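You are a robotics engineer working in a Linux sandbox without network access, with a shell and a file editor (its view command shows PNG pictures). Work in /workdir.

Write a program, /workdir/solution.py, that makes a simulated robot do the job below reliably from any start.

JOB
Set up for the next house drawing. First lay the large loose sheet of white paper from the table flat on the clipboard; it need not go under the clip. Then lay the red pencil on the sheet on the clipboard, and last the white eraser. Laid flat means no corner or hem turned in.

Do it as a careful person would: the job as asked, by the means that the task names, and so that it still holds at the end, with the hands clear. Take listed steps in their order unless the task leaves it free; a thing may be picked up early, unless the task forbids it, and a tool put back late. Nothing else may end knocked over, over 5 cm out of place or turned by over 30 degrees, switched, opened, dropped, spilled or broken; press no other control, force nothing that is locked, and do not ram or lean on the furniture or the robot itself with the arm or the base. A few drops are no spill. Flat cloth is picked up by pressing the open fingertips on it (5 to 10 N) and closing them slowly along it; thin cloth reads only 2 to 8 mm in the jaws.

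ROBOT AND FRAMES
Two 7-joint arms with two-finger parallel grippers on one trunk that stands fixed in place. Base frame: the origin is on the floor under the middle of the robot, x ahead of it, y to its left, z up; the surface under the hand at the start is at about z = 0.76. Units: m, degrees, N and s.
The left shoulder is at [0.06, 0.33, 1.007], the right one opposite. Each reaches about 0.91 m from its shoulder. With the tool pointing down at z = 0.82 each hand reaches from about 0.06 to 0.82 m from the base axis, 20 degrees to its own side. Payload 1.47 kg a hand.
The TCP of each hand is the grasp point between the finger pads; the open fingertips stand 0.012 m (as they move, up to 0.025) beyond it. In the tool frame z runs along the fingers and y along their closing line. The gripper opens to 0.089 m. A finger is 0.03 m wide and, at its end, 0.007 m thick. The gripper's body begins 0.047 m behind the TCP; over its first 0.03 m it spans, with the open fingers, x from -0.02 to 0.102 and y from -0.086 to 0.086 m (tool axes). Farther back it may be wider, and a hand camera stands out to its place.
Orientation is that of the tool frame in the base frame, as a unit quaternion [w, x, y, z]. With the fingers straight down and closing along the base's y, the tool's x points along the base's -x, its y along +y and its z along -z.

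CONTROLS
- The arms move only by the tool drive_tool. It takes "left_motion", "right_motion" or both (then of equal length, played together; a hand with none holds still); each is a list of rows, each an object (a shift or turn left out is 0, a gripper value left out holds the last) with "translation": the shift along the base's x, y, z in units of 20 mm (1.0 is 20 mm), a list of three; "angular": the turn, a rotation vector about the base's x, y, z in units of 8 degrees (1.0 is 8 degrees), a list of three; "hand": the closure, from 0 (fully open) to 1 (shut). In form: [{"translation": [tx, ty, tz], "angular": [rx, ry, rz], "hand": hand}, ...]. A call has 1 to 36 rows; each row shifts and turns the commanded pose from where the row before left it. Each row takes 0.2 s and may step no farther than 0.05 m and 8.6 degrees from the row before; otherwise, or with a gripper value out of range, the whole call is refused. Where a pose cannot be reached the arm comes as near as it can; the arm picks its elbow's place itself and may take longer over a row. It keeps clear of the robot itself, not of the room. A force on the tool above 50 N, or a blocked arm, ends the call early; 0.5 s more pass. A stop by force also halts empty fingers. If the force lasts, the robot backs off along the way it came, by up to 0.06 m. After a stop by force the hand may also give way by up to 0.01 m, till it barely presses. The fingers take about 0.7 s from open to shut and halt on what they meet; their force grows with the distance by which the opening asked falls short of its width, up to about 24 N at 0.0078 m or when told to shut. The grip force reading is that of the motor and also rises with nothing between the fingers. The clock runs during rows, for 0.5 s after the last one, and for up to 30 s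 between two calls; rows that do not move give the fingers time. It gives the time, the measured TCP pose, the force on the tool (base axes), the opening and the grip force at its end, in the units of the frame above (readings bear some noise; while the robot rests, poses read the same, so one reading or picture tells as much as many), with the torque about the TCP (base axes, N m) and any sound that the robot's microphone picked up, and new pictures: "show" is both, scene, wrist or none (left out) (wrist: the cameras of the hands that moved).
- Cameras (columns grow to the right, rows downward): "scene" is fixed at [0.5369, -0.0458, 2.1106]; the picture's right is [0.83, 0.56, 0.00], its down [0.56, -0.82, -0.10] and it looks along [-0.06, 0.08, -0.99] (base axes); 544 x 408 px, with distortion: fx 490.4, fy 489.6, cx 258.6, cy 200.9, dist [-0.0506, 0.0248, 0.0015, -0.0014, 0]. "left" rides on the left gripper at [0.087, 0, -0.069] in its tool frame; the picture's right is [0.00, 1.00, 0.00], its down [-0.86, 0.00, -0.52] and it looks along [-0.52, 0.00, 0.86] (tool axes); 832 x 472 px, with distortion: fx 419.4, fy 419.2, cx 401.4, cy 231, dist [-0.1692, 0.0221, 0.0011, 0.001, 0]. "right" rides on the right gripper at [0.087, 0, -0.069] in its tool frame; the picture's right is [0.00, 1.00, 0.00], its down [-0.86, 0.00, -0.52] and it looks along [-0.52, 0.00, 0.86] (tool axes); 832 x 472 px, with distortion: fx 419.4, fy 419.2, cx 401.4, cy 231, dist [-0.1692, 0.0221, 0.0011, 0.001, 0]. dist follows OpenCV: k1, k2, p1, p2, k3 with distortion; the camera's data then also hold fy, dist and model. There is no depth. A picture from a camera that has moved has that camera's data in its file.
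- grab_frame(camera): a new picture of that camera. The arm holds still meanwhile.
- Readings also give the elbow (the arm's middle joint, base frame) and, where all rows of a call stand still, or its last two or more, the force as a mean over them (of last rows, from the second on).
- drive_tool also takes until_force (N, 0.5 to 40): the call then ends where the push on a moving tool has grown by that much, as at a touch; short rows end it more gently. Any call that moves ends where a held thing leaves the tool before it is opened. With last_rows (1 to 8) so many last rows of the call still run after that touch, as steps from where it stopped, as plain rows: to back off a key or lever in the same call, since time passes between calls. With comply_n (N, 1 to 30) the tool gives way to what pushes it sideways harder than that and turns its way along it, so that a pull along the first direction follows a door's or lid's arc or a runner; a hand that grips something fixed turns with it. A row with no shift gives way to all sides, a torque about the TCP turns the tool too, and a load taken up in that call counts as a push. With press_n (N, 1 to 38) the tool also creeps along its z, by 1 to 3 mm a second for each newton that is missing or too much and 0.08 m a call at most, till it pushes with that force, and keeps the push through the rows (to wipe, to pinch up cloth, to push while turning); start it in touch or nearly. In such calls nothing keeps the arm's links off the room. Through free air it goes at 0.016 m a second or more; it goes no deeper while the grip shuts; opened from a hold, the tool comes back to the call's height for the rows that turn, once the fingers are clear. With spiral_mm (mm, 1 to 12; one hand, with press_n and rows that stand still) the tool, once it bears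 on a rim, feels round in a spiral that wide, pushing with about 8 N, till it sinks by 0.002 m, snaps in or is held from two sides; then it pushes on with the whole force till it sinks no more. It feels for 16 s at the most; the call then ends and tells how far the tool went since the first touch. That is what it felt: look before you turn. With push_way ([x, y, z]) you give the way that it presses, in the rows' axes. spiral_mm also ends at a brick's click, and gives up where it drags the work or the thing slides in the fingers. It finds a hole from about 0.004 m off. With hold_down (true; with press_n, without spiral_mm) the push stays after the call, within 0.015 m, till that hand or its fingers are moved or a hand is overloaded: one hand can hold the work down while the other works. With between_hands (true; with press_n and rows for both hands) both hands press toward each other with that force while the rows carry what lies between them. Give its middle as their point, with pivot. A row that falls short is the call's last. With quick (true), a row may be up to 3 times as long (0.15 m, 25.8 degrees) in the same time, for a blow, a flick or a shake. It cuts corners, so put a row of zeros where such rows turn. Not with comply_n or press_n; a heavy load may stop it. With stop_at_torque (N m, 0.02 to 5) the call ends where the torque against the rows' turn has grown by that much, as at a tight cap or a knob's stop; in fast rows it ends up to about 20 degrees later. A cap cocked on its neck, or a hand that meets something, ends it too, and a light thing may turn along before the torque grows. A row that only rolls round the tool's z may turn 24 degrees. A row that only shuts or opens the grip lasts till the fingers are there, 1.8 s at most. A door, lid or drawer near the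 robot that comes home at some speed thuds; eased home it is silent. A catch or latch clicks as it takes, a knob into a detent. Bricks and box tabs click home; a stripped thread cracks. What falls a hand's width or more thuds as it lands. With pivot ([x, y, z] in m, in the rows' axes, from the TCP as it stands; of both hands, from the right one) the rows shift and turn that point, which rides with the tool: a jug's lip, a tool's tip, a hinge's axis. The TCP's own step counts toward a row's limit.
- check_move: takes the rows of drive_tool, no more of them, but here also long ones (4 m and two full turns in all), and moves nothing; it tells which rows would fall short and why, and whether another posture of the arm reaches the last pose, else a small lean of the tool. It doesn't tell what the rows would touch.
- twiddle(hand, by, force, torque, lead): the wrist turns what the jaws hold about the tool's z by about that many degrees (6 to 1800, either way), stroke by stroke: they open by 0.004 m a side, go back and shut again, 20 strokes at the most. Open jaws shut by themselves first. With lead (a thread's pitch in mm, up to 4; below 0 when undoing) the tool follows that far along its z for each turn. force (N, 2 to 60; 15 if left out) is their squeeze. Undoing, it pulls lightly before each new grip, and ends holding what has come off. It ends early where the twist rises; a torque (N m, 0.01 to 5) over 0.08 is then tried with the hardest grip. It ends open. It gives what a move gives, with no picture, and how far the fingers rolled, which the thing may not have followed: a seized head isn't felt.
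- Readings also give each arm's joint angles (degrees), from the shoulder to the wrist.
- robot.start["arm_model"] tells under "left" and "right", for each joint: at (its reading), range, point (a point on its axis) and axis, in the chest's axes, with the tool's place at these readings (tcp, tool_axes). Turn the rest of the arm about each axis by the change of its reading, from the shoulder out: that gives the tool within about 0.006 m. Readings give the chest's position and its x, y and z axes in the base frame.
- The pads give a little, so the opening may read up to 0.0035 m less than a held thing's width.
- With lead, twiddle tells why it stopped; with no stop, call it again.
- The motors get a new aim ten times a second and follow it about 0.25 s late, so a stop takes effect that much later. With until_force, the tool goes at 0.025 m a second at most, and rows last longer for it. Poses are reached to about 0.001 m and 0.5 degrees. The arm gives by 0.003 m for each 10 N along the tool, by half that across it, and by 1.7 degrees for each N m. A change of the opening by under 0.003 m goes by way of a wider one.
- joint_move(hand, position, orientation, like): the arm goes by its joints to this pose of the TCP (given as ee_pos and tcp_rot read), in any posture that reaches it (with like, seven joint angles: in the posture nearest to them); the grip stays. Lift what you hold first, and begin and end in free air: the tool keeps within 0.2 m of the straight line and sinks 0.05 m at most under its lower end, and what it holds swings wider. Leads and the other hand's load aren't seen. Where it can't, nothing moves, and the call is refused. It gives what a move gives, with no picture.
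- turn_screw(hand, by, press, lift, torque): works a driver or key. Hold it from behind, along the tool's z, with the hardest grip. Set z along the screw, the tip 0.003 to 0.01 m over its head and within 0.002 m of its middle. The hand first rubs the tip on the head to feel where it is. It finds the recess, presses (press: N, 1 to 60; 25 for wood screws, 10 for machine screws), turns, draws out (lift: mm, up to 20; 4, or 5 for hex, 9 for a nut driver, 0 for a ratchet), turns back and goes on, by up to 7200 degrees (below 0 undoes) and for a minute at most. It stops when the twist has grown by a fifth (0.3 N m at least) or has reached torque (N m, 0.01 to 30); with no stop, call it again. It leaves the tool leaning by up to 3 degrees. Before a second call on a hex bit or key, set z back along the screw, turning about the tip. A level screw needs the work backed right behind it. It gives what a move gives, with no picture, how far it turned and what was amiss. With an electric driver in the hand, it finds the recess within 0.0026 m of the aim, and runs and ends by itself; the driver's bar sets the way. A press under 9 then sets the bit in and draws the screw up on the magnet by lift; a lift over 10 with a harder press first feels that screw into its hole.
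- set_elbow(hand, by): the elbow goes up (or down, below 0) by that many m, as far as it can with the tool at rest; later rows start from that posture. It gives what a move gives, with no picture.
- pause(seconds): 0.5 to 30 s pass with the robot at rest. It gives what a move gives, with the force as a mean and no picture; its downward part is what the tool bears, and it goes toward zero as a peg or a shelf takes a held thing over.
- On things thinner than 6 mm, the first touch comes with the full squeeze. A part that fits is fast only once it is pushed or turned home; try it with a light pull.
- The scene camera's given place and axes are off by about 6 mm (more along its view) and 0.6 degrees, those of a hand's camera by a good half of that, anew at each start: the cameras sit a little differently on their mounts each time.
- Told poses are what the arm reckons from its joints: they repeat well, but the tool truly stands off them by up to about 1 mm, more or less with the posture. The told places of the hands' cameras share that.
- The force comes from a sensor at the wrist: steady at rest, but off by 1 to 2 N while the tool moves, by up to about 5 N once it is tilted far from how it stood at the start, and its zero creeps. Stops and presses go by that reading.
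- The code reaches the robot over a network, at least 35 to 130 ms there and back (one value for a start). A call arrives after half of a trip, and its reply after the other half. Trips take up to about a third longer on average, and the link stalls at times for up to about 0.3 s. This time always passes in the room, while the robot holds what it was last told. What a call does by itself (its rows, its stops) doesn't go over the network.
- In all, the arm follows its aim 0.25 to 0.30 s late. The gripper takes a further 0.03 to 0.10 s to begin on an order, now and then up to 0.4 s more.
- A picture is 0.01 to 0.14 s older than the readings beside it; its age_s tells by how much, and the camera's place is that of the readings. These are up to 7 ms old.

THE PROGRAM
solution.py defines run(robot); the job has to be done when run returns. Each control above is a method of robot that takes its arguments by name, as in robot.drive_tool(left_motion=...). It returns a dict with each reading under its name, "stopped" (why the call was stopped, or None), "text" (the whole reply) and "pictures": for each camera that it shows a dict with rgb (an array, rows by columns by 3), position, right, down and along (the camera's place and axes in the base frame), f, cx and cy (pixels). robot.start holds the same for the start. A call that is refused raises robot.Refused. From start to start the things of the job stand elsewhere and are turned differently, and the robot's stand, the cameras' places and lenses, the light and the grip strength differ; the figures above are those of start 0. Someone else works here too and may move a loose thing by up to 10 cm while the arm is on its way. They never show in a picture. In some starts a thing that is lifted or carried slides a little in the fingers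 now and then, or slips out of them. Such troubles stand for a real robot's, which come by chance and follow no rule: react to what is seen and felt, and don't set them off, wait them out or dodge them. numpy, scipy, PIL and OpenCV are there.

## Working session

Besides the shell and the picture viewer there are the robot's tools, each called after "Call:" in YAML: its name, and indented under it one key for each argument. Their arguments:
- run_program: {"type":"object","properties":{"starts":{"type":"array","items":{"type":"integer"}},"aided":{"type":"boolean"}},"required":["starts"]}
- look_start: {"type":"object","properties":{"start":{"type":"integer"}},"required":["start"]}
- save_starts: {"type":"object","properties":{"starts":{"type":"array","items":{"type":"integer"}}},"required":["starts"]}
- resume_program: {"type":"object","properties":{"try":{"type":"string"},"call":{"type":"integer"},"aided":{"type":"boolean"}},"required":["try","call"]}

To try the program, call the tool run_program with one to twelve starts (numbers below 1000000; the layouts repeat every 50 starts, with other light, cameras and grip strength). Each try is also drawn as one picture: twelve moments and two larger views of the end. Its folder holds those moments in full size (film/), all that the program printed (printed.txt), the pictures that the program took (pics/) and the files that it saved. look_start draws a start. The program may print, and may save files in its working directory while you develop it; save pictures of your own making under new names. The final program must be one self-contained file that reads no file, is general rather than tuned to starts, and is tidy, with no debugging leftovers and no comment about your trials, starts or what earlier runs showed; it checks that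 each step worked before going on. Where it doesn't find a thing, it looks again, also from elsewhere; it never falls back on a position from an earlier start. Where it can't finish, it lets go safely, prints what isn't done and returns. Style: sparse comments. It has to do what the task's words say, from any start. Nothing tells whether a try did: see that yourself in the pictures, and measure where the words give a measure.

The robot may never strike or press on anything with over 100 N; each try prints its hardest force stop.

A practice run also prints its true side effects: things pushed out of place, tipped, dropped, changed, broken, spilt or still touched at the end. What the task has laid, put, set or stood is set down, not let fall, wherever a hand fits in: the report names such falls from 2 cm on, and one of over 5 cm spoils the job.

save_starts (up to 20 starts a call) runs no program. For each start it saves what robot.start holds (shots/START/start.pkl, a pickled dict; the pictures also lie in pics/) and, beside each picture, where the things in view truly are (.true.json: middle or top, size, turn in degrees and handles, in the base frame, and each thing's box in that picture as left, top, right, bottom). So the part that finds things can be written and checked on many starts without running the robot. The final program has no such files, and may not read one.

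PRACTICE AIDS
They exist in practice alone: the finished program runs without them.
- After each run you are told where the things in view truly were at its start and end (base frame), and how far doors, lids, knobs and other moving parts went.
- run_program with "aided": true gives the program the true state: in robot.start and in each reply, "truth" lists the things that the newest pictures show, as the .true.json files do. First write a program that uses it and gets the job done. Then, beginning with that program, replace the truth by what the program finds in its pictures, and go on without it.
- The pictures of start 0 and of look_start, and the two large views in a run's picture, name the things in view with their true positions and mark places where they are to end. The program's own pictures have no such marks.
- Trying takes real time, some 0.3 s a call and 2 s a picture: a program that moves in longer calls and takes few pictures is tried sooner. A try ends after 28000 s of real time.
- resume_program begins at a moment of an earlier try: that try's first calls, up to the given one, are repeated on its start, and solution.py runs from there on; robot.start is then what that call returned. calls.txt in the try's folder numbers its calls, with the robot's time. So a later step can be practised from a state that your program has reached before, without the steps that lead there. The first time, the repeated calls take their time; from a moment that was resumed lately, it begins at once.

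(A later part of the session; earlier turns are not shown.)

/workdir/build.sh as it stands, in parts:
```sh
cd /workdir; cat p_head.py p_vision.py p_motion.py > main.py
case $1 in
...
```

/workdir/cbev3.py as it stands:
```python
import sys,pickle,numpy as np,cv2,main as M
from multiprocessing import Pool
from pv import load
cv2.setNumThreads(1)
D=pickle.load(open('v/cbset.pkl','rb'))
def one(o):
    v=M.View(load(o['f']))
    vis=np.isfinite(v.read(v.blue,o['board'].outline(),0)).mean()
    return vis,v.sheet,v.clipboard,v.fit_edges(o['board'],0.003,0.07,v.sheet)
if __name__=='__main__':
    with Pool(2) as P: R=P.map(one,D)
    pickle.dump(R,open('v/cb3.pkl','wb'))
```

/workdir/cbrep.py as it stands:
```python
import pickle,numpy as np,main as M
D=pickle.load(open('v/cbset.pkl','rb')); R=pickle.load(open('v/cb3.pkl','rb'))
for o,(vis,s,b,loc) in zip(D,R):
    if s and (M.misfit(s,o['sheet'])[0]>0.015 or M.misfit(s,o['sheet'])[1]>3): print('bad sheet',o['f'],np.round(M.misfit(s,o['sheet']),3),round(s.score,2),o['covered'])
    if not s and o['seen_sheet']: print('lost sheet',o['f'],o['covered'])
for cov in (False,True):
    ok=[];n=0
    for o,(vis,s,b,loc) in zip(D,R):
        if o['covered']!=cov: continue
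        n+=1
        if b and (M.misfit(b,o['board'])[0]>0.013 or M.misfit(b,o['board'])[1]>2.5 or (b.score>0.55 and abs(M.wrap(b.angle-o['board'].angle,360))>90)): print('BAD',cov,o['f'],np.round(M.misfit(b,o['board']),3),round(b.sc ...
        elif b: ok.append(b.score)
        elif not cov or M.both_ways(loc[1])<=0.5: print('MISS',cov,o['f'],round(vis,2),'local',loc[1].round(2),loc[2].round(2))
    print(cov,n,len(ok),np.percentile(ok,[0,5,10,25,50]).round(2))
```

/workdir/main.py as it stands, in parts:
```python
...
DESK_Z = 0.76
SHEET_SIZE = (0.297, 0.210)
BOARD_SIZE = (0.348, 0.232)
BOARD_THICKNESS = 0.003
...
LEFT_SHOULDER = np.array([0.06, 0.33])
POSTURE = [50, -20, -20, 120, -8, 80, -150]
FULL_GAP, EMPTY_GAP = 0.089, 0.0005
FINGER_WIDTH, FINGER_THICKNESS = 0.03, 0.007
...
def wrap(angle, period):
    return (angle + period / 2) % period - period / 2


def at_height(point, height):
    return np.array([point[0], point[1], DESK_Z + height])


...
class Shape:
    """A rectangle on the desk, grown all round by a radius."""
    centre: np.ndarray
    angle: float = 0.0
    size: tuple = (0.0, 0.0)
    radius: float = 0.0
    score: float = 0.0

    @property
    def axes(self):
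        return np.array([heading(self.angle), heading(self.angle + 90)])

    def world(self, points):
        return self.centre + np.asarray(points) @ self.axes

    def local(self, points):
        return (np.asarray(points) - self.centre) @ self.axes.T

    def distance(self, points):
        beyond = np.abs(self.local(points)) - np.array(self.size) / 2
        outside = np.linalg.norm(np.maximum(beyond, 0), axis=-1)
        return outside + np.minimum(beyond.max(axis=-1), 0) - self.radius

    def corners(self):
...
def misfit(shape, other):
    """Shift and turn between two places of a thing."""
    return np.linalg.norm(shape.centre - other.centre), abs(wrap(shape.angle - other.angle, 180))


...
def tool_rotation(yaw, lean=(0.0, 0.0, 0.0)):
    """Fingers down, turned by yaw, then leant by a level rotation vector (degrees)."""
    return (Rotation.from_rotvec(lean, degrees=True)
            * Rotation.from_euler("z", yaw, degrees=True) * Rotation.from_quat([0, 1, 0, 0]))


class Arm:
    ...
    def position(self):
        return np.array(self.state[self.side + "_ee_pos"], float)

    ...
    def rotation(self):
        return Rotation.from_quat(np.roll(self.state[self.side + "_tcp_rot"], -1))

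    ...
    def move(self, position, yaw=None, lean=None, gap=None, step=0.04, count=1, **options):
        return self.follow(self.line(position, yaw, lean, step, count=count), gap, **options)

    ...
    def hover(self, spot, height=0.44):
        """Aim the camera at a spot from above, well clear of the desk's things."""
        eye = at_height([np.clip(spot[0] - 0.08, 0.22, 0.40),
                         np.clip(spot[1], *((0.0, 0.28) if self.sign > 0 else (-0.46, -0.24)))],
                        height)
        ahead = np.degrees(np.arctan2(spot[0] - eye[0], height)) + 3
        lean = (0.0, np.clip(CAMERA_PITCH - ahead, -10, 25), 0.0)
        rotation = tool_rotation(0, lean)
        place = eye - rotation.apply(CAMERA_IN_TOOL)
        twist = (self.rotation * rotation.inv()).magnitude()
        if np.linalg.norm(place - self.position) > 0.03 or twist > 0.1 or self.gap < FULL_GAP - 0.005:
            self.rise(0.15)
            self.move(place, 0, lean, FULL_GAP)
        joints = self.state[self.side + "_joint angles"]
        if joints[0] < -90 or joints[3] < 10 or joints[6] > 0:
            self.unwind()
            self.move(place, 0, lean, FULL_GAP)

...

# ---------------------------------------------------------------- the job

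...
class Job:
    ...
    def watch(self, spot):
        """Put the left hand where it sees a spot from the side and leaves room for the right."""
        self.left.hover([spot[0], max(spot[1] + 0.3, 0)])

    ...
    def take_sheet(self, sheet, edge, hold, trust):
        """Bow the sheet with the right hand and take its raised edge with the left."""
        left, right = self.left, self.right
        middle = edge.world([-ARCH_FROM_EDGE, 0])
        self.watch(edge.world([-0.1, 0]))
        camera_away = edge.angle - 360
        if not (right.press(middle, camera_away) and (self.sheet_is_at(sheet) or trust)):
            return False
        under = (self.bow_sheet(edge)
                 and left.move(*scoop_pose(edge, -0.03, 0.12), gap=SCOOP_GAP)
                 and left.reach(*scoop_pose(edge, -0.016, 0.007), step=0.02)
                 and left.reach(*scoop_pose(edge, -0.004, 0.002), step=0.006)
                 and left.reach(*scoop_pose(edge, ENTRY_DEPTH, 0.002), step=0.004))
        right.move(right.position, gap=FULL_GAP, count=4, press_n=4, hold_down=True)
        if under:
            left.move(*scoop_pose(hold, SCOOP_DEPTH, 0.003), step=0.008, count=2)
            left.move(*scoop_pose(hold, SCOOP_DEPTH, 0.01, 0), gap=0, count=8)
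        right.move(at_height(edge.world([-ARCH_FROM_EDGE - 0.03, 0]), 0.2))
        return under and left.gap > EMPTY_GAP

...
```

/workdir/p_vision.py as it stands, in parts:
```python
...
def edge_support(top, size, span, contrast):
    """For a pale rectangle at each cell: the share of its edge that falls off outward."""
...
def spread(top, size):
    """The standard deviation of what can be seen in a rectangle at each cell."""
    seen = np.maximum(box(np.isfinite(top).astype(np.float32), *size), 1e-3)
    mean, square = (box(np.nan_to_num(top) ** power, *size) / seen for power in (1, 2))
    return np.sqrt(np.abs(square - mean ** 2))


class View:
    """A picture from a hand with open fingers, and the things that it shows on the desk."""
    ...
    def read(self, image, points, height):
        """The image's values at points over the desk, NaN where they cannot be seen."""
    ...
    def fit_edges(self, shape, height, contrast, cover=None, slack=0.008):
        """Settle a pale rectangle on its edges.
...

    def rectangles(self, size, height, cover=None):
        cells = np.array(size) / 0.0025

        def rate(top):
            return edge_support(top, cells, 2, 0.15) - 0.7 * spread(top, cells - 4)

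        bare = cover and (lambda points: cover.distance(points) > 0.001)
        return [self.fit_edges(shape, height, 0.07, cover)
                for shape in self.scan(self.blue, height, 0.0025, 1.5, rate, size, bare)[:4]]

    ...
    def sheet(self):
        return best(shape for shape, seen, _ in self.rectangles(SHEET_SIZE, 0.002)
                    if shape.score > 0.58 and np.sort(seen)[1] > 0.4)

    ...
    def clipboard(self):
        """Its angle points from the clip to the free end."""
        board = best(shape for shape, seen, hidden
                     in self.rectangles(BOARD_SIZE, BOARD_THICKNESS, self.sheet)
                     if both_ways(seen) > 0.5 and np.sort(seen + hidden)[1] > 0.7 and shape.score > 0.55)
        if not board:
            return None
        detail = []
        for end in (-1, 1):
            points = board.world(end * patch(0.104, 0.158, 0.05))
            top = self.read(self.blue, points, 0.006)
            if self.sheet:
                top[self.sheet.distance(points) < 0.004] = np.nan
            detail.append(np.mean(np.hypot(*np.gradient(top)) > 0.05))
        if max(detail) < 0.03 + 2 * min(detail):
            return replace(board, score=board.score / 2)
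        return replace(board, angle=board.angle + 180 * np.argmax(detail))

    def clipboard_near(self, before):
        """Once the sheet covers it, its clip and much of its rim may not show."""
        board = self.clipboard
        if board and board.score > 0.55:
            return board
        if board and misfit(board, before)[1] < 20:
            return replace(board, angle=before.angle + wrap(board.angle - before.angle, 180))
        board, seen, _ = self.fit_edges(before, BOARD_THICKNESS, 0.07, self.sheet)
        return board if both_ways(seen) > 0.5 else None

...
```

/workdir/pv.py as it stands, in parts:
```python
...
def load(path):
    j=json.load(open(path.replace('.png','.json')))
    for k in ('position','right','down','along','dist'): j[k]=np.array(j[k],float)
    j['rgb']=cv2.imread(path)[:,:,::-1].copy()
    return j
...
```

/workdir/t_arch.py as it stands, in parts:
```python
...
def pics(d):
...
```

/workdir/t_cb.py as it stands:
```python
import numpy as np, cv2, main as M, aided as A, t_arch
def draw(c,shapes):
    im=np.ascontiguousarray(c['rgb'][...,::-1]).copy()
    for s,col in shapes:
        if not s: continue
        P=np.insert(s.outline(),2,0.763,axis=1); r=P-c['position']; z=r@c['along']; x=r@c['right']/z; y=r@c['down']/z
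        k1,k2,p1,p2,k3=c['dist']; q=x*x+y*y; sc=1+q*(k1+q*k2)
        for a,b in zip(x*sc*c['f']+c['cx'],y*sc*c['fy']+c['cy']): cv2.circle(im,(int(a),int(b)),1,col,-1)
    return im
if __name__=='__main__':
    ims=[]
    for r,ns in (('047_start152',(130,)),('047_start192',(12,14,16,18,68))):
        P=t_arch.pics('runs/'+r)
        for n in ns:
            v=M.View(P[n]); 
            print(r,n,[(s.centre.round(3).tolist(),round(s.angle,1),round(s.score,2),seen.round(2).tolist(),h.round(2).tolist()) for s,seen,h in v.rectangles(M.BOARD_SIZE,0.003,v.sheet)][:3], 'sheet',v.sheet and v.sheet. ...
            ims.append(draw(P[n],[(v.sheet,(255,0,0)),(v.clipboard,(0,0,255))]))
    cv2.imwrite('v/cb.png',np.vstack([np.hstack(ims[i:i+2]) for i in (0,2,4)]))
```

```bash
cd /workdir && python3 - <<'E'
s=open('p_vision.py').read()
s=s.replace('''    def rectangles(self, size, height, cover=None):''','''    def rectangles(self, size, height, span, cover=None):''')
s=s.replace("return edge_support(top, cells, 2, 0.15) - 0.7 * spread(top, cells - 4)","return edge_support(top, cells, span, 0.15) - 0.7 * spread(top, cells - span - 2)")
s=s.replace("self.rectangles(SHEET_SIZE, 0.002)","self.rectangles(SHEET_SIZE, 0.002, 1)")
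s=s.replace("self.rectangles(BOARD_SIZE, BOARD_THICKNESS, self.sheet)","self.rectangles(BOARD_SIZE, BOARD_THICKNESS, 2, self.sheet)")
old=s[s.index("        board = self.clipboard\n        if board and board.score > 0.55:"):s.index("        board, seen, _ = self.fit_edges(before")]
new='''        board = self.clipboard
        if board and (board.score > 0.75 or np.all(np.less(misfit(board, before), (0.13, 25)))):
            if board.score > 0.55:
                return board
            return replace(board, angle=before.angle + wrap(board.angle - before.angle, 180))
'''
s=s.replace(old,new)
open('p_vision.py','w').write(s)

s=open('p_head.py').read()
s=s.replace('''POSTURE = [50, -20, -20, 120, -8, 80, -150]
''','''PLAIN_POSTURE = [50, -20, -20, 120, -8, 80, -150]
ACROSS_POSTURE = [-20, 30, 80, 80, -15, 105, -120]  # lets the left shoulder swing far to the right
''')
open('p_head.py','w').write(s)

s=open('p_motion.py').read()
s=s.replace('''    @property
    def height(self):
        return self.position[2] - DESK_Z
''','''    @property
    def joints(self):
        return self.state[self.side + "_joint angles"]

    @property
    def height(self):
        return self.position[2] - DESK_Z
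''')
old=s[s.index('        joints = self.state[self.side + "_joint angles"]\n        if joints[0]'):s.index("# ---------------------------------------------------------------- the job")]
new='''        if self.joints[0] < -90 or self.joints[3] < 10 or self.joints[6] > 0:
            clear = at_height([0.3, 0.25 * self.sign - 0.07], 0.36)
            self.move(clear)
            self.take_posture(PLAIN_POSTURE, clear, tool_rotation(0))
            self.move(place, 0, lean, FULL_GAP)

    def take_posture(self, joints, position, rotation):
        """The arm swings, so it must be far from anything."""
        with suppress(self.robot.Refused):
            self.state = self.robot.joint_move(hand=self.side, position=position.tolist(), like=joints,
                                               orientation=np.roll(rotation.as_quat(), 1).tolist())


'''
s=s.replace(old,new)
s=s.replace('''        self.watch(edge.world([-0.1, 0]))
        camera_away''','''        self.watch(middle)
        if left.joints[0] > 60:
            left.take_posture(ACROSS_POSTURE, left.position, left.rotation)
        camera_away''')
open('p_motion.py','w').write(s)
E
sh build.sh spy; python3 -c "
import main as M,numpy as np; print(np.roll(M.tool_rotation(0).as_quat(),1))"; time python3 cbev3.py; python3 cbrep.py
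```

```text
[0. 0. 1. 0.]
bad sheet runs/047_start192/pics/016_left.png [0.028 0.609] 0.67 False
MISS False runs/047_start192/pics/016_left.png 0.68 local [0.18 0.96 0.   0.25] [0.57 0.   0.57 0.21]
MISS False runs/047_start192/pics/019_left.png 0.84 local [0.64 0.96 0.54 0.04] [0.   0.   0.   0.82]
False 218 216 [0.64 0.71 0.78 0.87 0.91]
MISS True runs/024_start7/pics/104_left.png 0.72 local [0.   1.   0.   0.18] [1.   0.   1.   0.82]
MISS True runs/015_start4/pics/084_right.png 0.81 local [0.   0.29 1.   0.25] [1.   0.   0.   0.75]
MISS True runs/015_start4/pics/087_left.png 0.85 local [0.32 0.07 1.   0.21] [0.68 0.25 0.   0.79]
MISS True runs/015_start4/pics/089_left.png 0.81 local [0.   0.11 0.36 0.86] [1.   0.21 0.64 0.14]
MISS True runs/015_start4/pics/108_left.png 0.68 local [0.04 1.   0.46 0.46] [0.86 0.   0.54 0.21]
True 241 219 [0.39 0.66 0.7  0.77 0.85]
real	4m48.636s
user	9m20.784s
sys	0m2.061s
```

```bash
cd /workdir && cat > t_cb2.py <<'E'
import numpy as np, cv2, main as M, aided as A, t_arch
from t_cb import draw
ims=[]
for r,ns,before in (('047_start152',(130,),M.Shape(np.array([0.557,-0.024]),274.9,M.BOARD_SIZE)),('047_start192',(12,14,16,18,68),M.Shape(np.array([0.538,0.015]),90.2,M.BOARD_SIZE))):
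    P=t_arch.pics('runs/'+r)
    for n in ns:
        v=M.View(P[n]); 
        print(r,n,[(s.centre.round(3).tolist(),round(float(s.angle),1),round(float(s.score),2),seen.round(2).tolist(),h.round(2).tolist()) for s,seen,h in v.rectangles(M.BOARD_SIZE,0.003,2,v.sheet)][:2], 'sheet',v.sheet and v.sheet.centre.round(3))
        b=v.clipboard_near(before); print('   ->',v.clipboard,b)
        ims.append(draw(P[n],[(v.sheet,(255,0,0)),(b,(0,0,255))]))
cv2.imwrite('v/cb.png',np.vstack([np.hstack(ims[i:i+2]) for i in (0,2,4)]))
E
python3 t_cb2.py; ls runs/047_start192/pics | head -20 | tr '\n' ' '
```

```text
047_start152 130 [([0.449, 0.344], 105.7, 0.27, [0.04, 0.32, 0.39, 0.32], [0.0, 0.0, 0.0, 0.0]), ([0.558, -0.029], 94.8, 0.64, [1.0, 1.0, 0.0, 0.43], [0.0, 0.0, 0.29, 0.07])] sheet [ 0.564 -0.042]
   -> None Shape(centre=array([ 0.55837636, -0.02901202]), angle=np.float64(274.82588886372565), size=(0.348, 0.232), radius=0.0, score=np.float64(0.6509433962264152))
047_start192 12 [([0.533, -0.002], 90.2, 0.65, [0.64, 0.89, 0.07, 0.64], [0.07, 0.11, 0.61, 0.11]), ([0.533, -0.002], 90.2, 0.65, [0.64, 0.89, 0.07, 0.64], [0.07, 0.11, 0.61, 0.11])] sheet [ 0.425 -0.286]
   -> Shape(centre=array([ 0.53289542, -0.00152775]), angle=np.float64(90.18673360941379), size=(0.348, 0.232), radius=0.0, score=np.float64(0.6494845360824743)) Shape(centre=array([ 0.53289542, -0.00152775]), angle=np.float64(90.18673360941379), size=(0.348, 0.232), radius=0.0, score=np.float64(0.6494845360824743))
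047_start192 14 [([0.531, 0.063], 90.3, 0.63, [0.36, 0.96, 0.36, 0.54], [0.46, 0.0, 0.0, 0.32]), ([0.531, 0.066], 90.3, 0.57, [0.32, 0.96, 0.21, 0.5], [0.46, 0.0, 0.0, 0.32])] sheet [ 0.423 -0.317]
   -> None None
047_start192 16 [([0.391, 0.421], 101.5, 0.28, [0.5, 0.25, 0.21, 0.14], [0.0, 0.0, 0.0, 0.0]), ([0.618, 0.457], 179.4, 0.44, [0.36, 0.93, 0.0, 0.0], [0.0, 0.0, 1.0, 0.79])] sheet None
   -> None Shape(centre=array([0.5323575 , 0.01510992]), angle=np.float64(90.22268753013942), size=(0.348, 0.232), radius=0.0, score=np.float64(0.5161943319838057))
047_start192 18 [([0.532, -0.002], 90.2, 0.66, [0.64, 0.89, 0.11, 0.64], [0.07, 0.11, 0.61, 0.11]), ([0.532, -0.002], 90.2, 0.66, [0.64, 0.89, 0.11, 0.64], [0.07, 0.11, 0.61, 0.11])] sheet [ 0.425 -0.286]
   -> Shape(centre=array([ 0.53235782, -0.00181069]), angle=np.float64(90.18164897828565), size=(0.348, 0.232), radius=0.0, score=np.float64(0.6597938144329898)) Shape(centre=array([ 0.53235782, -0.00181069]), angle=np.float64(90.18164897828565), size=(0.348, 0.232), radius=0.0, score=np.float64(0.6597938144329898))
047_start192 68 [([0.472, -0.048], 0.1, 0.57, [1.0, 0.0, 0.0, 0.68], [0.0, 0.75, 1.0, 0.0]), ([0.472, -0.048], 180.1, 0.57, [0.0, 0.68, 1.0, 0.0], [1.0, 0.0, 0.0, 0.75])] sheet [0.526 0.025]
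   -> Shape(centre=array([0.53336226, 0.00699272]), angle=np.float64(90.19872078740484), size=(0.348, 0.232), radius=0.0, score=np.float64(0.6407563025210085)) Shape(centre=array([0.53336226, 0.00699272]), angle=np.float64(90.19872078740484), size=(0.348, 0.232), radius=0.0, score=np.float64(0.6407563025210085))
000_left.json 000_left.png 000_right.json 000_right.png 000_scene.json 000_scene.png 002_right.json 002_right.png 004_right.json 004_right.png 007_left.json 007_left.png 009_left.json 009_left.png 011_left.json 011_left.png 014_left.json 014_left.png 016_left.json 016_left.png 
```

View /workdir/v/cb.png

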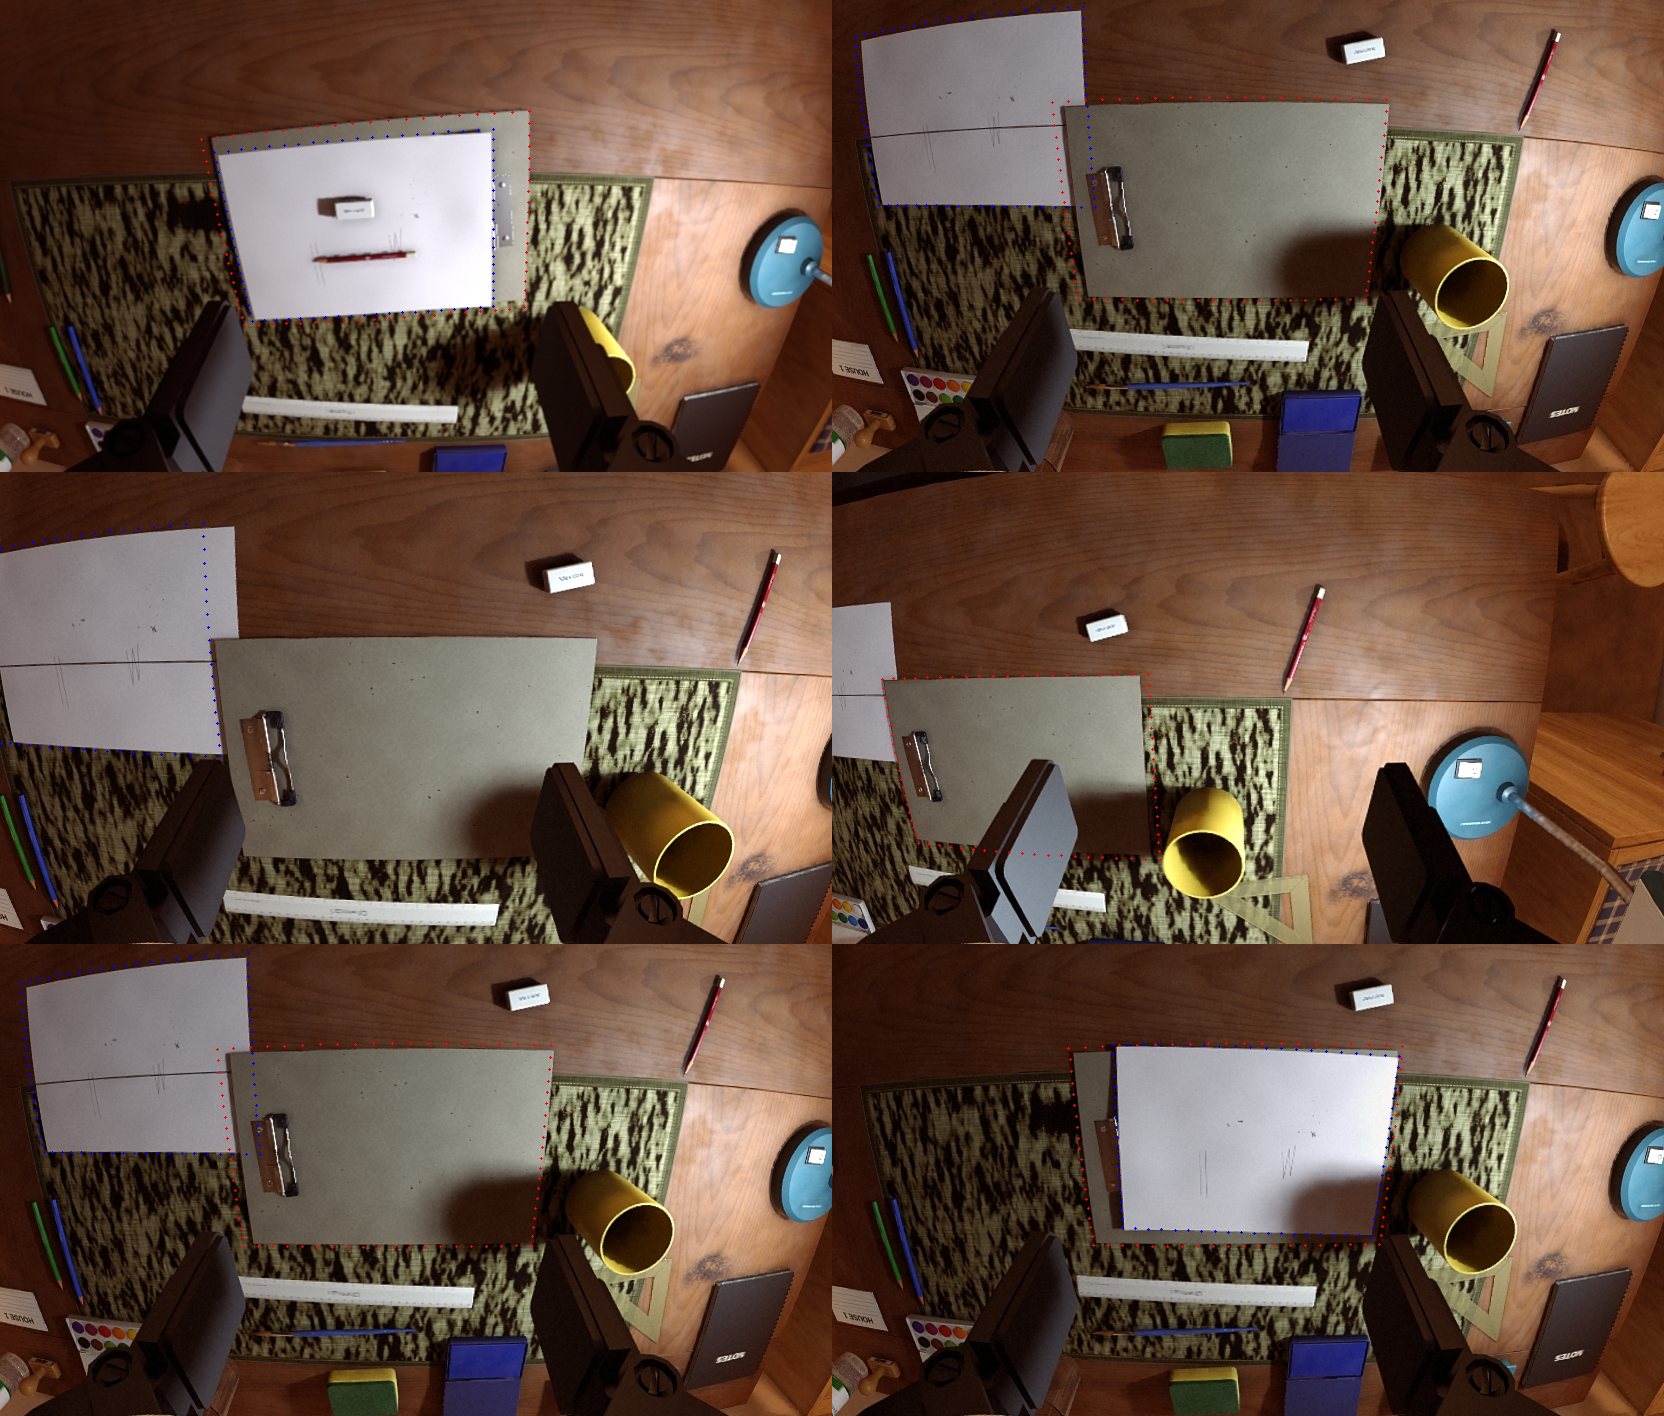

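```bash
cd /workdir && grep -E ">> clip|\?  clip" runs/047_start192/log.txt; python3 - <<'E'
import json,glob
for f in sorted(glob.glob('runs/047_start192/truth_*.json'))[:14]:
    print(f[-8:-5],[(o['name'],o.get('centre') or o.get('top')) for o in json.load(open(f))['truth'] if o['name']=='clipboard'])
E
```

```text
   ?  clipboard NONE 
   ?  clipboard NONE 
   ?  clipboard [0.532 0.015] 90.2 s0.52 
   ?  clipboard NONE 
   ?  clipboard [0.533 0.005] 90.2 s0.83 err [-3. -5.] -0.8
   ?  clipboard [ 0.472 -0.048] 0.1 s0.57 err [-64. -58.] -90.9
   ?  clipboard [0.533 0.005] 90.2 s0.83 err [-3. -5.] -0.8
   ?  clipboard [0.533 0.005] 90.2 s0.83 err [-3. -5.] -0.8
   ?  clipboard [0.533 0.005] 90.2 s0.83 err [-3. -5.] -0.8
   ?  clipboard [0.533 0.005] 90.2 s0.83 err [-3. -5.] -0.8
002 [('clipboard', [0.539, 0.033, 0.763]), ('clipboard', [0.536, 0.01, 0.764])]
004 [('clipboard', [0.539, 0.033, 0.763]), ('clipboard', [0.536, 0.01, 0.764])]
006 [('clipboard', [0.539, 0.033, 0.763])]
008 [('clipboard', [0.539, 0.033, 0.763])]
010 [('clipboard', [0.539, 0.033, 0.763]), ('clipboard', [0.536, 0.01, 0.764])]
012 [('clipboard', [0.539, 0.033, 0.763]), ('clipboard', [0.536, 0.01, 0.764])]
014 [('clipboard', [0.539, 0.033, 0.763]), ('clipboard', [0.536, 0.01, 0.764])]
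016 [('clipboard', [0.539, 0.033, 0.763])]
018 [('clipboard', [0.539, 0.033, 0.763]), ('clipboard', [0.536, 0.01, 0.764])]
020 [('clipboard', [0.539, 0.033, 0.763]), ('clipboard', [0.536, 0.01, 0.764])]
034 [('clipboard', [0.539, 0.033, 0.763]), ('clipboard', [0.536, 0.01, 0.764])]
038 [('clipboard', [0.539, 0.033, 0.763]), ('clipboard', [0.536, 0.01, 0.764])]
040 [('clipboard', [0.539, 0.033, 0.763]), ('clipboard', [0.536, 0.01, 0.764])]
048 [('clipboard', [0.539, 0.033, 0.763]), ('clipboard', [0.536, 0.01, 0.764])]
```

Call:
run_program:
  starts: [159,152,192,209,242,223,231,205]
  aided: true

```text
start 159: the program ran to its end; ended at 201 s after 111 calls; force stops 0; side effects: none; picture: runs/049_start159/film.png
truly, at the start (base frame, m): scrap paper sheet middle [0.428, -0.237, 0.76], its own corners [[0.319, -0.383, 0.76], [0.529, -0.388, 0.76], [0.537, -0.091, 0.76], [0.327, -0.086, 0.76]], 100% lying open; clipboard top [0.483, 0.055, 0.763], turned 16.0 degrees; two B pencil middle [0.414, 0.331, 0.764], turned -18.0 degrees; eraser middle [0.296, 0.401, 0.766], turned 142.0 degrees; pencil pot middle [0.592, 0.307, 0.81], turned -90.0 degrees; clipboard middle [0.46, 0.052, 0.764], turned 16.0 degrees; wire clip middle [0.35, 0.021, 0.765], turned to -0.8 degrees (shut -1.0, open 75.0); lamp switch middle [0.518, 0.607, 0.793], turned to 10.0 degrees (shut -10.0, open 10.0); drawing lamp middle [0.55, 0.635, 0.922], turned -90.0 degrees; broad set square middle [0.758, 0.369, 0.761], turned -82.0 degrees; long ruler middle [0.723, 0.01, 0.761], turned 88.0 degrees; art brush middle [0.785, -0.02, 0.765], turned -87.0 degrees
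truly, at the end (base frame, m): scrap paper sheet middle [0.481, 0.052, 0.764], its own corners [[0.309, 0.11, 0.769], [0.369, -0.091, 0.768], [0.653, -0.006, 0.763], [0.593, 0.195, 0.763]], 100% lying open; clipboard top [0.484, 0.055, 0.763], turned 16.0 degrees; two B pencil middle [0.492, 0.023, 0.767], turned 17.0 degrees; eraser middle [0.472, 0.079, 0.769], turned 16.0 degrees; clipboard middle [0.46, 0.052, 0.764], turned 16.0 degrees; hard pencil middle [0.485, -0.5, 0.764], turned -8.0 degrees; wire clip middle [0.35, 0.021, 0.765], turned to -0.8 degrees (shut -1.0, open 75.0); soft pencil middle [0.48, -0.535, 0.764], turned 3.0 degrees; colour pencil middle [0.685, -0.4, 0.764], turned -2.0 degrees; colour pencil middle [0.675, -0.435, 0.764], turned 1.0 degrees; long ruler middle [0.723, 0.01, 0.761], turned 88.0 degrees; pencil pot middle [0.592, 0.307, 0.81], turned -90.0 degrees
truly, parts that move: wire clip turns from -1 (shut) to 75 (open) degrees: -0.8 at the start, -0.8 to -0.8 on the way, -0.8 at the end; lamp switch turns from -10 (shut) to 10 (open) degrees: 10 at the start, 10 to 10 on the way, 10 at the end; shavings drawer slides from 0 (shut) to 50 (open) mm: 0 at the start, 0 to 0 on the way, 0 at the end; lamp head turns from -25 (shut) to 20 (open) degrees: 0 at the start, 0 to 0 on the way, 0 at the end; paint box lid turns from 0 (shut) to 172 (open) degrees: 172 at the start, 172 to 172 on the way, 172 at the end

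start 152: the program ran to its end; ended at 246 s after 137 calls; force stops 0; side effects: none; picture: runs/049_start152/film.png
truly, at the start (base frame, m): scrap paper sheet middle [0.484, -0.34, 0.76], its own corners [[0.38, -0.49, 0.76], [0.59, -0.488, 0.76], [0.587, -0.191, 0.76], [0.377, -0.193, 0.76]], 100% lying open; clipboard top [0.553, -0.046, 0.763], turned -85.0 degrees; two B pencil middle [0.357, 0.449, 0.764], turned -61.0 degrees; eraser middle [0.353, -0.093, 0.766], turned -83.0 degrees; wire clip middle [0.544, 0.092, 0.765], turned to -0.8 degrees (shut -1.0, open 75.0); clipboard middle [0.554, -0.022, 0.764], turned -85.0 degrees; pencil pot middle [0.707, 0.229, 0.81], turned -90.0 degrees; lamp head middle [0.6, 0.514, 1.061], turned to 0.0 degrees (shut -25.0, open 20.0); lamp switch middle [0.568, 0.507, 0.793], turned to 10.0 degrees (shut -10.0, open 10.0)
truly, at the end (base frame, m): scrap paper sheet middle [0.563, -0.041, 0.764], its own corners [[0.468, -0.197, 0.763], [0.678, -0.182, 0.763], [0.657, 0.114, 0.768], [0.447, 0.099, 0.77]], 100% lying open; clipboard top [0.553, -0.046, 0.763], turned -85.0 degrees; two B pencil middle [0.591, -0.037, 0.767], turned -86.0 degrees; eraser middle [0.532, -0.047, 0.769], turned -86.0 degrees; clipboard middle [0.554, -0.022, 0.764], turned -85.0 degrees; hard pencil middle [0.6, -0.578, 0.764], turned -8.0 degrees; soft pencil middle [0.595, -0.613, 0.764], turned 3.0 degrees
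truly, parts that move: wire clip turns from -1 (shut) to 75 (open) degrees: -0.8 at the start, -0.8 to -0.8 on the way, -0.8 at the end; lamp head turns from -25 (shut) to 20 (open) degrees: 0 at the start, 0 to 0 on the way, 0 at the end; lamp switch turns from -10 (shut) to 10 (open) degrees: 10 at the start, 10 to 10 on the way, 10 at the end; shavings drawer slides from 0 (shut) to 50 (open) mm: 0 at the start, 0 to 0 on the way, 0 at the end

start 192: the program ran to its end; ended at 267 s after 163 calls; force stops 0; side effects: none; picture: runs/049_start192/film.png
truly, at the start (base frame, m): scrap paper sheet middle [0.43, -0.29, 0.76], its own corners [[0.324, -0.438, 0.76], [0.534, -0.44, 0.76], [0.537, -0.143, 0.76], [0.327, -0.141, 0.76]], 100% lying open; clipboard top [0.539, 0.033, 0.763], turned 91.0 degrees; two B pencil middle [0.381, 0.359, 0.764], turned -18.0 degrees; eraser middle [0.367, 0.147, 0.766], turned -76.0 degrees; lamp head middle [0.55, 0.564, 1.061], turned to 0.0 degrees (shut -25.0, open 20.0); pencil pot middle [0.593, 0.257, 0.81], turned -90.0 degrees; lamp switch middle [0.518, 0.557, 0.793], turned to 10.0 degrees (shut -10.0, open 10.0); drawing lamp middle [0.55, 0.585, 0.922], turned -90.0 degrees; wire clip middle [0.538, -0.105, 0.766], turned to -0.8 degrees (shut -1.0, open 75.0); broad set square middle [0.759, 0.319, 0.761], turned -82.0 degrees; clipboard middle [0.536, 0.01, 0.764], turned 91.0 degrees
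truly, at the end (base frame, m): scrap paper sheet middle [0.534, 0.031, 0.764], its own corners [[0.431, -0.119, 0.768], [0.641, -0.116, 0.77], [0.638, 0.181, 0.763], [0.428, 0.178, 0.763]], 100% lying open; clipboard top [0.539, 0.033, 0.763], turned 91.0 degrees; two B pencil middle [0.563, 0.028, 0.767], turned 90.0 degrees; eraser middle [0.503, 0.028, 0.769], turned -90.0 degrees; clipboard middle [0.536, 0.01, 0.764], turned 91.0 degrees; hard pencil middle [0.486, -0.55, 0.764], turned -8.0 degrees; wire clip middle [0.538, -0.105, 0.765], turned to -0.8 degrees (shut -1.0, open 75.0); soft pencil middle [0.481, -0.585, 0.764], turned 3.0 degrees; pencil pot middle [0.593, 0.257, 0.81], turned -90.0 degrees; colour pencil middle [0.686, -0.45, 0.764], turned -2.0 degrees; colour pencil middle [0.676, -0.485, 0.764], turned 1.0 degrees; long ruler middle [0.724, -0.04, 0.761], turned 88.0 degrees
truly, parts that move: lamp head turns from -25 (shut) to 20 (open) degrees: 0 at the start, 0 to 0 on the way, 0 at the end; lamp switch turns from -10 (shut) to 10 (open) degrees: 10 at the start, 10 to 10 on the way, 10 at the end; wire clip turns from -1 (shut) to 75 (open) degrees: -0.8 at the start, -0.8 to -0.8 on the way, -0.8 at the end; ink pad lid turns from 0 (shut) to 172 (open) degrees: 172 at the start, 172 to 172 on the way, 172 at the end; shavings drawer slides from 0 (shut) to 50 (open) mm: 0 at the start, 0 to 0 on the way, 0 at the end

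start 209: the program ran to its end; ended at 208 s after 113 calls; force stops 0; side effects: none; picture: runs/049_start209/film.png
truly, at the start (base frame, m): scrap paper sheet middle [0.428, -0.237, 0.76], its own corners [[0.319, -0.383, 0.76], [0.529, -0.388, 0.76], [0.537, -0.091, 0.76], [0.327, -0.086, 0.76]], 100% lying open; clipboard top [0.483, 0.055, 0.763], turned 16.0 degrees; two B pencil middle [0.414, 0.331, 0.764], turned -18.0 degrees; eraser middle [0.296, 0.401, 0.766], turned 142.0 degrees; pencil pot middle [0.592, 0.307, 0.81], turned -90.0 degrees; clipboard middle [0.46, 0.052, 0.764], turned 16.0 degrees; wire clip middle [0.35, 0.021, 0.765], turned to -0.8 degrees (shut -1.0, open 75.0); lamp head middle [0.55, 0.614, 1.061], turned to 0.0 degrees (shut -25.0, open 20.0); broad set square middle [0.758, 0.369, 0.761], turned -82.0 degrees; long ruler middle [0.723, 0.01, 0.761], turned 88.0 degrees; lamp switch middle [0.518, 0.607, 0.793], turned to 10.0 degrees (shut -10.0, open 10.0); drawing lamp middle [0.55, 0.635, 0.922], turned -90.0 degrees; art brush middle [0.785, -0.02, 0.765], turned -87.0 degrees; ink pad middle [0.827, 0.19, 0.767], turned -90.0 degrees
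truly, at the end (base frame, m): scrap paper sheet middle [0.486, 0.06, 0.764], its own corners [[0.314, 0.119, 0.768], [0.373, -0.082, 0.769], [0.658, 0.001, 0.763], [0.599, 0.203, 0.763]], 100% lying open; clipboard top [0.484, 0.055, 0.763], turned 16.0 degrees; two B pencil middle [0.495, 0.033, 0.767], turned 17.0 degrees; eraser middle [0.476, 0.089, 0.769], turned 16.0 degrees; clipboard middle [0.46, 0.052, 0.764], turned 16.0 degrees; hard pencil middle [0.485, -0.5, 0.764], turned -8.0 degrees; wire clip middle [0.35, 0.021, 0.765], turned to -0.8 degrees (shut -1.0, open 75.0); soft pencil middle [0.48, -0.535, 0.764], turned 3.0 degrees; colour pencil middle [0.685, -0.4, 0.764], turned -2.0 degrees; colour pencil middle [0.675, -0.435, 0.764], turned 1.0 degrees; pencil pot middle [0.592, 0.307, 0.81], turned -90.0 degrees; long ruler middle [0.723, 0.01, 0.761], turned 88.0 degrees
truly, parts that move: wire clip turns from -1 (shut) to 75 (open) degrees: -0.8 at the start, -0.8 to -0.8 on the way, -0.8 at the end; lamp head turns from -25 (shut) to 20 (open) degrees: 0 at the start, 0 to 0 on the way, 0 at the end; lamp switch turns from -10 (shut) to 10 (open) degrees: 10 at the start, 10 to 10 on the way, 10 at the end; shavings drawer slides from 0 (shut) to 50 (open) mm: 0 at the start, 0 to 0 on the way, 0 at the end; ink pad lid turns from 0 (shut) to 172 (open) degrees: 172 at the start, 172 to 172 on the way, 172 at the end

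start 242: the program ran to its end; ended at 221 s after 125 calls; force stops 0; side effects: none; picture: runs/049_start242/film.png
truly, at the start (base frame, m): scrap paper sheet middle [0.43, -0.29, 0.76], its own corners [[0.324, -0.438, 0.76], [0.534, -0.44, 0.76], [0.537, -0.143, 0.76], [0.327, -0.141, 0.76]], 100% lying open; clipboard top [0.539, 0.033, 0.763], turned 91.0 degrees; two B pencil middle [0.381, 0.359, 0.764], turned -18.0 degrees; eraser middle [0.367, 0.147, 0.766], turned -76.0 degrees; wire clip middle [0.538, -0.105, 0.766], turned to -0.8 degrees (shut -1.0, open 75.0); pencil pot middle [0.593, 0.257, 0.81], turned -90.0 degrees; clipboard middle [0.536, 0.01, 0.764], turned 91.0 degrees; lamp head middle [0.55, 0.564, 1.061], turned to 0.0 degrees (shut -25.0, open 20.0); long ruler middle [0.724, -0.04, 0.761], turned 88.0 degrees; art brush middle [0.786, -0.07, 0.765], turned -87.0 degrees; broad set square middle [0.759, 0.319, 0.761], turned -82.0 degrees
truly, at the end (base frame, m): scrap paper sheet middle [0.534, 0.025, 0.764], its own corners [[0.428, -0.122, 0.768], [0.638, -0.124, 0.77], [0.64, 0.173, 0.763], [0.43, 0.174, 0.763]], 100% lying open; clipboard top [0.539, 0.033, 0.763], turned 91.0 degrees; two B pencil middle [0.562, 0.023, 0.767], turned 90.0 degrees; eraser middle [0.503, 0.022, 0.769], turned -90.0 degrees; clipboard middle [0.536, 0.01, 0.764], turned 91.0 degrees; hard pencil middle [0.486, -0.55, 0.764], turned -8.0 degrees; soft pencil middle [0.481, -0.585, 0.764], turned 3.0 degrees; pencil pot middle [0.593, 0.257, 0.81], turned -90.0 degrees; colour pencil middle [0.686, -0.45, 0.764], turned -2.0 degrees; colour pencil middle [0.676, -0.485, 0.764], turned 1.0 degrees; long ruler middle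 [0.724, -0.04, 0.761], turned 88.0 degrees
truly, parts that move: wire clip turns from -1 (shut) to 75 (open) degrees: -0.8 at the start, -0.8 to -0.8 on the way, -0.8 at the end; lamp head turns from -25 (shut) to 20 (open) degrees: 0 at the start, 0 to 0 on the way, 0 at the end; ink pad lid turns from 0 (shut) to 172 (open) degrees: 172 at the start, 172 to 172 on the way, 172 at the end; shavings drawer slides from 0 (shut) to 50 (open) mm: 0 at the start, 0 to 0 on the way, 0 at the end; lamp switch turns from -10 (shut) to 10 (open) degrees: 10 at the start, 10 to 10 on the way, 10 at the end

start 223: the program ran to its end; ended at 171 s after 95 calls; force stops 0; side effects: none; picture: runs/049_start223/film.png
truly, at the start (base frame, m): scrap paper sheet middle [0.48, -0.29, 0.76], its own corners [[0.373, -0.437, 0.76], [0.583, -0.44, 0.76], [0.587, -0.143, 0.76], [0.377, -0.14, 0.76]], 100% lying open; clipboard top [0.597, 0.072, 0.763], turned 90.0 degrees; two B pencil middle [0.274, 0.438, 0.764], turned 60.0 degrees; eraser middle [0.425, 0.152, 0.766], turned -42.0 degrees; lamp head middle [0.6, 0.564, 1.061], turned to 0.0 degrees (shut -25.0, open 20.0); wire clip middle [0.591, -0.066, 0.765], turned to -0.8 degrees (shut -1.0, open 75.0); clipboard middle [0.593, 0.049, 0.764], turned 90.0 degrees
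truly, at the end (base frame, m): scrap paper sheet middle [0.588, 0.081, 0.764], its own corners [[0.479, -0.064, 0.766], [0.688, -0.07, 0.769], [0.697, 0.227, 0.763], [0.487, 0.233, 0.763]], 100% lying open; clipboard top [0.597, 0.072, 0.763], turned 90.0 degrees; two B pencil middle [0.616, 0.084, 0.767], turned 88.0 degrees; eraser middle [0.554, 0.082, 0.769], turned -92.0 degrees; clipboard middle [0.593, 0.049, 0.764], turned 90.0 degrees; wire clip middle [0.591, -0.066, 0.765], turned to -0.8 degrees (shut -1.0, open 75.0); hard pencil middle [0.6, -0.52, 0.764], turned -8.0 degrees; soft pencil middle [0.595, -0.555, 0.764], turned 3.0 degrees; pencil pot middle [0.707, 0.287, 0.81], turned -90.0 degrees
truly, parts that move: lamp head turns from -25 (shut) to 20 (open) degrees: 0 at the start, 0 to 0 on the way, 0 at the end; wire clip turns from -1 (shut) to 75 (open) degrees: -0.8 at the start, -0.8 to -0.8 on the way, -0.8 at the end; lamp switch turns from -10 (shut) to 10 (open) degrees: 10 at the start, 10 to 10 on the way, 10 at the end; ink pad lid turns from 0 (shut) to 172 (open) degrees: 172 at the start, 172 to 172 on the way, 172 at the end

start 231: the program ran to its end; ended at 216 s after 126 calls; force stops 0; side effects: none; picture: runs/049_start231/film.png
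truly, at the start (base frame, m): scrap paper sheet middle [0.43, -0.24, 0.76], its own corners [[0.323, -0.387, 0.76], [0.533, -0.39, 0.76], [0.537, -0.093, 0.76], [0.327, -0.09, 0.76]], 100% lying open; clipboard top [0.545, 0.045, 0.763], turned -7.0 degrees; two B pencil middle [0.525, 0.466, 0.764], turned -6.0 degrees; eraser middle [0.245, 0.195, 0.766], turned 6.0 degrees; clipboard middle [0.522, 0.052, 0.764], turned -7.0 degrees; wire clip middle [0.408, 0.067, 0.765], turned to -0.8 degrees (shut -1.0, open 75.0); lamp head middle [0.55, 0.614, 1.061], turned to 0.0 degrees (shut -25.0, open 20.0); pencil pot middle [0.657, 0.36, 0.81], turned -90.0 degrees; long ruler middle [0.788, 0.063, 0.761], turned 88.0 degrees; hard pencil middle [0.55, -0.447, 0.764], turned -8.0 degrees; colour pencil middle [0.75, -0.347, 0.764], turned -2.0 degrees
truly, at the end (base frame, m): scrap paper sheet middle [0.545, 0.048, 0.764], its own corners [[0.411, 0.171, 0.768], [0.385, -0.038, 0.769], [0.679, -0.075, 0.763], [0.706, 0.133, 0.763]], 100% lying open; clipboard top [0.545, 0.045, 0.763], turned -7.0 degrees; two B pencil middle [0.577, 0.049, 0.767], turned 82.0 degrees; eraser middle [0.518, 0.052, 0.769], turned 83.0 degrees; hard pencil middle [0.55, -0.447, 0.764], turned -8.0 degrees; clipboard middle [0.522, 0.052, 0.764], turned -7.0 degrees; wire clip middle [0.408, 0.067, 0.765], turned to -0.8 degrees (shut -1.0, open 75.0); soft pencil middle [0.545, -0.482, 0.764], turned 3.0 degrees
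truly, parts that move: wire clip turns from -1 (shut) to 75 (open) degrees: -0.8 at the start, -0.8 to -0.8 on the way, -0.8 at the end; lamp head turns from -25 (shut) to 20 (open) degrees: 0 at the start, 0 to 0 on the way, 0 at the end; shavings drawer slides from 0 (shut) to 50 (open) mm: 0 at the start, 0 to 0 on the way, 0 at the end; lamp switch turns from -10 (shut) to 10 (open) degrees: 10 at the start, 10 to 10 on the way, 10 at the end; tin lid turns from 0 (shut) to 110 (open) degrees: -0 at the start, -0 to -0 on the way, -0 at the end

start 205: the program ran to its end; ended at 233 s after 131 calls; force stops 0; side effects: none; picture: runs/049_start205/film.png
truly, at the start (base frame, m): scrap paper sheet middle [0.43, -0.29, 0.76], its own corners [[0.323, -0.437, 0.76], [0.533, -0.44, 0.76], [0.537, -0.143, 0.76], [0.327, -0.14, 0.76]], 100% lying open; clipboard top [0.412, -0.007, 0.763], turned 177.0 degrees; two B pencil middle [0.257, 0.313, 0.764], turned 51.0 degrees; eraser middle [0.319, 0.155, 0.766], turned 168.0 degrees; pencil pot middle [0.574, 0.257, 0.81], turned -90.0 degrees; clipboard middle [0.435, -0.012, 0.764], turned 177.0 degrees; wire clip middle [0.549, -0.018, 0.765], turned to -0.8 degrees (shut -1.0, open 75.0); lamp switch middle [0.518, 0.557, 0.793], turned to 10.0 degrees (shut -10.0, open 10.0); broad set square middle [0.74, 0.319, 0.761], turned -82.0 degrees; drawing lamp middle [0.55, 0.585, 0.922], turned -90.0 degrees; long ruler middle [0.705, -0.04, 0.761], turned 88.0 degrees; art brush middle [0.767, -0.07, 0.765], turned -87.0 degrees; colour pencil middle [0.667, -0.45, 0.764], turned -2.0 degrees; ink pad middle [0.809, 0.14, 0.767], turned -90.0 degrees
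truly, at the end (base frame, m): scrap paper sheet middle [0.413, -0.011, 0.764], its own corners [[0.555, -0.124, 0.768], [0.567, 0.085, 0.769], [0.27, 0.103, 0.763], [0.258, -0.107, 0.763]], 100% lying open; clipboard top [0.412, -0.007, 0.763], turned 177.0 degrees; two B pencil middle [0.447, -0.013, 0.767], turned 87.0 degrees; eraser middle [0.385, -0.015, 0.769], turned -94.0 degrees; clipboard middle [0.435, -0.012, 0.764], turned 177.0 degrees; hard pencil middle [0.467, -0.55, 0.764], turned -8.0 degrees; soft pencil middle [0.462, -0.585, 0.764], turned 3.0 degrees; colour pencil middle [0.667, -0.45, 0.764], turned -2.0 degrees; colour pencil middle [0.657, -0.485, 0.764], turned 1.0 degrees; pencil pot middle [0.574, 0.257, 0.81], turned -90.0 degrees; long ruler middle [0.705, -0.04, 0.761], turned 88.0 degrees
truly, parts that move: wire clip turns from -1 (shut) to 75 (open) degrees: -0.8 at the start, -0.8 to -0.8 on the way, -0.8 at the end; lamp switch turns from -10 (shut) to 10 (open) degrees: 10 at the start, 10 to 10 on the way, 10 at the end; lamp head turns from -25 (shut) to 20 (open) degrees: 0 at the start, 0 to 0 on the way, 0 at the end; shavings drawer slides from 0 (shut) to 50 (open) mm: 0 at the start, 0 to 0 on the way, 0 at the end
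```

```bash
cd /workdir; sh odd.sh 049; python3 last.py 049; cat last.py
```

```text
== runs/049_start152 
  e0.0060; SLIP@43; e0.0060; e-0.0020; JM67; pencil off 0.000 yaw 118 tilt 0 w 0.008; SLIP@80; pencil off 0.000 yaw 115 tilt 0 w 0.008; down0.7927; eraser off 0.000 yaw 97 tilt 0 w 0.02; down0.8032; down0.7918 | min ez 1.1
== runs/049_start159 
  JM34; e-0.0070; e-0.0150; pencil off 0.000 yaw -18 tilt 0 w 0.008; down0.7924; eraser off 0.000 yaw 142 tilt 0 w 0.02; down0.7928 | min ez 1.11
== runs/049_start192 
  ERR:clipboard [ 0.532 -0.002] 90.1 s0.69 err [ -4. -12.] -0.9; JM36; e0.0030; e-0.0060; NUDGE; pencil off 0.000 yaw -19 tilt 0 w 0.008; SLIP@86; pencil off 0.000 yaw -15 tilt 0 w 0.008; SLIP@109; pencil off 0.000 yaw -15 tilt 0 w 0.008; down0.7929; ERR:pencil [0.562 0.02 ] 89.4 s1.00 err [-1. -8.] -0.6; ERR:pencil [0.562 0.02 ] 89.4 s0.99 err [-1. -8.] -0.6; eraser off 0.000 yaw 104 tilt 0 w 0.02; down0.7922; ERR:pencil [0.562 0.02 ] 89.4 s1.00 err [-1. -8.] -0.6 | min ez 1.01
== runs/049_start205 
  SHORT@22 42.4 lay_sheet/ready_sheet/glide; ERR:sheet [ 0.406 -0.324] 170.3 s1.00 err [-8. -1.] -0.2; JM27; e0.0010; e-0.0060; NUDGE; JM69; pencil off 0.000 yaw 51 tilt 0 w 0.008; MISS; pencil off 0.000 yaw 52 tilt 0 w 0.008; down0.7935; eraser off 0.000 yaw -12 tilt 0 w 0.02; down0.7916 | min ez 1.09
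== runs/049_start209 
  JM36; e0.0060; e-0.0020; pencil off 0.000 yaw -19 tilt 0 w 0.008; down0.8013; down0.7922; eraser off 0.000 yaw 142 tilt 0 w 0.02; down0.8013; down0.7909 | min ez 1.12
== runs/049_start223 
  e0.0050; e-0.0030; JM48; pencil off 0.000 yaw 61 tilt 0 w 0.008; down0.8004; down0.7925; eraser off 0.000 yaw 138 tilt 0 w 0.02; down0.7921 | min ez 1.04
== runs/049_start231 
  JM30; e0.0030; e-0.0040; none:pencil; none:pencil; none:pencil; none:pencil; pencil off 0.000 yaw -4 tilt 0 w 0.008; pencil off 0.000 yaw -5 tilt 0 w 0.008; down0.7919; eraser off 0.000 yaw 6 tilt 0 w 0.02; down0.7916 | min ez 1.04
== runs/049_start242 
  JM36; e-0.0080; e-0.0170; pencil off 0.000 yaw -19 tilt 0 w 0.008; down0.7926; eraser off 0.000 yaw 105 tilt 0 w 0.02; MISS; eraser off 0.000 yaw 99 tilt 0 w 0.02; down0.7932; ERR:eraser [0.502 0.021] 96.0 s0.47 err [-1. -1.] 6.0 | min ez 1.07
import sys,glob,cv2,numpy as np
ims=[]
for d in sorted(glob.glob(f'runs/{sys.argv[1]}_*')):
    f=sorted(glob.glob(d+'/pics/*_left.png'))[-1]
    im=cv2.imread(f)[20:440,170:660].copy()
    cv2.putText(im,d[9:],(5,20),0,0.7,(0,255,255),2); ims.append(im)
while len(ims)%3: ims.append(np.zeros_like(ims[0]))
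cv2.imwrite('v/last.png',np.vstack([np.hstack(ims[i:i+3]) for i in range(0,len(ims),3)]))
```

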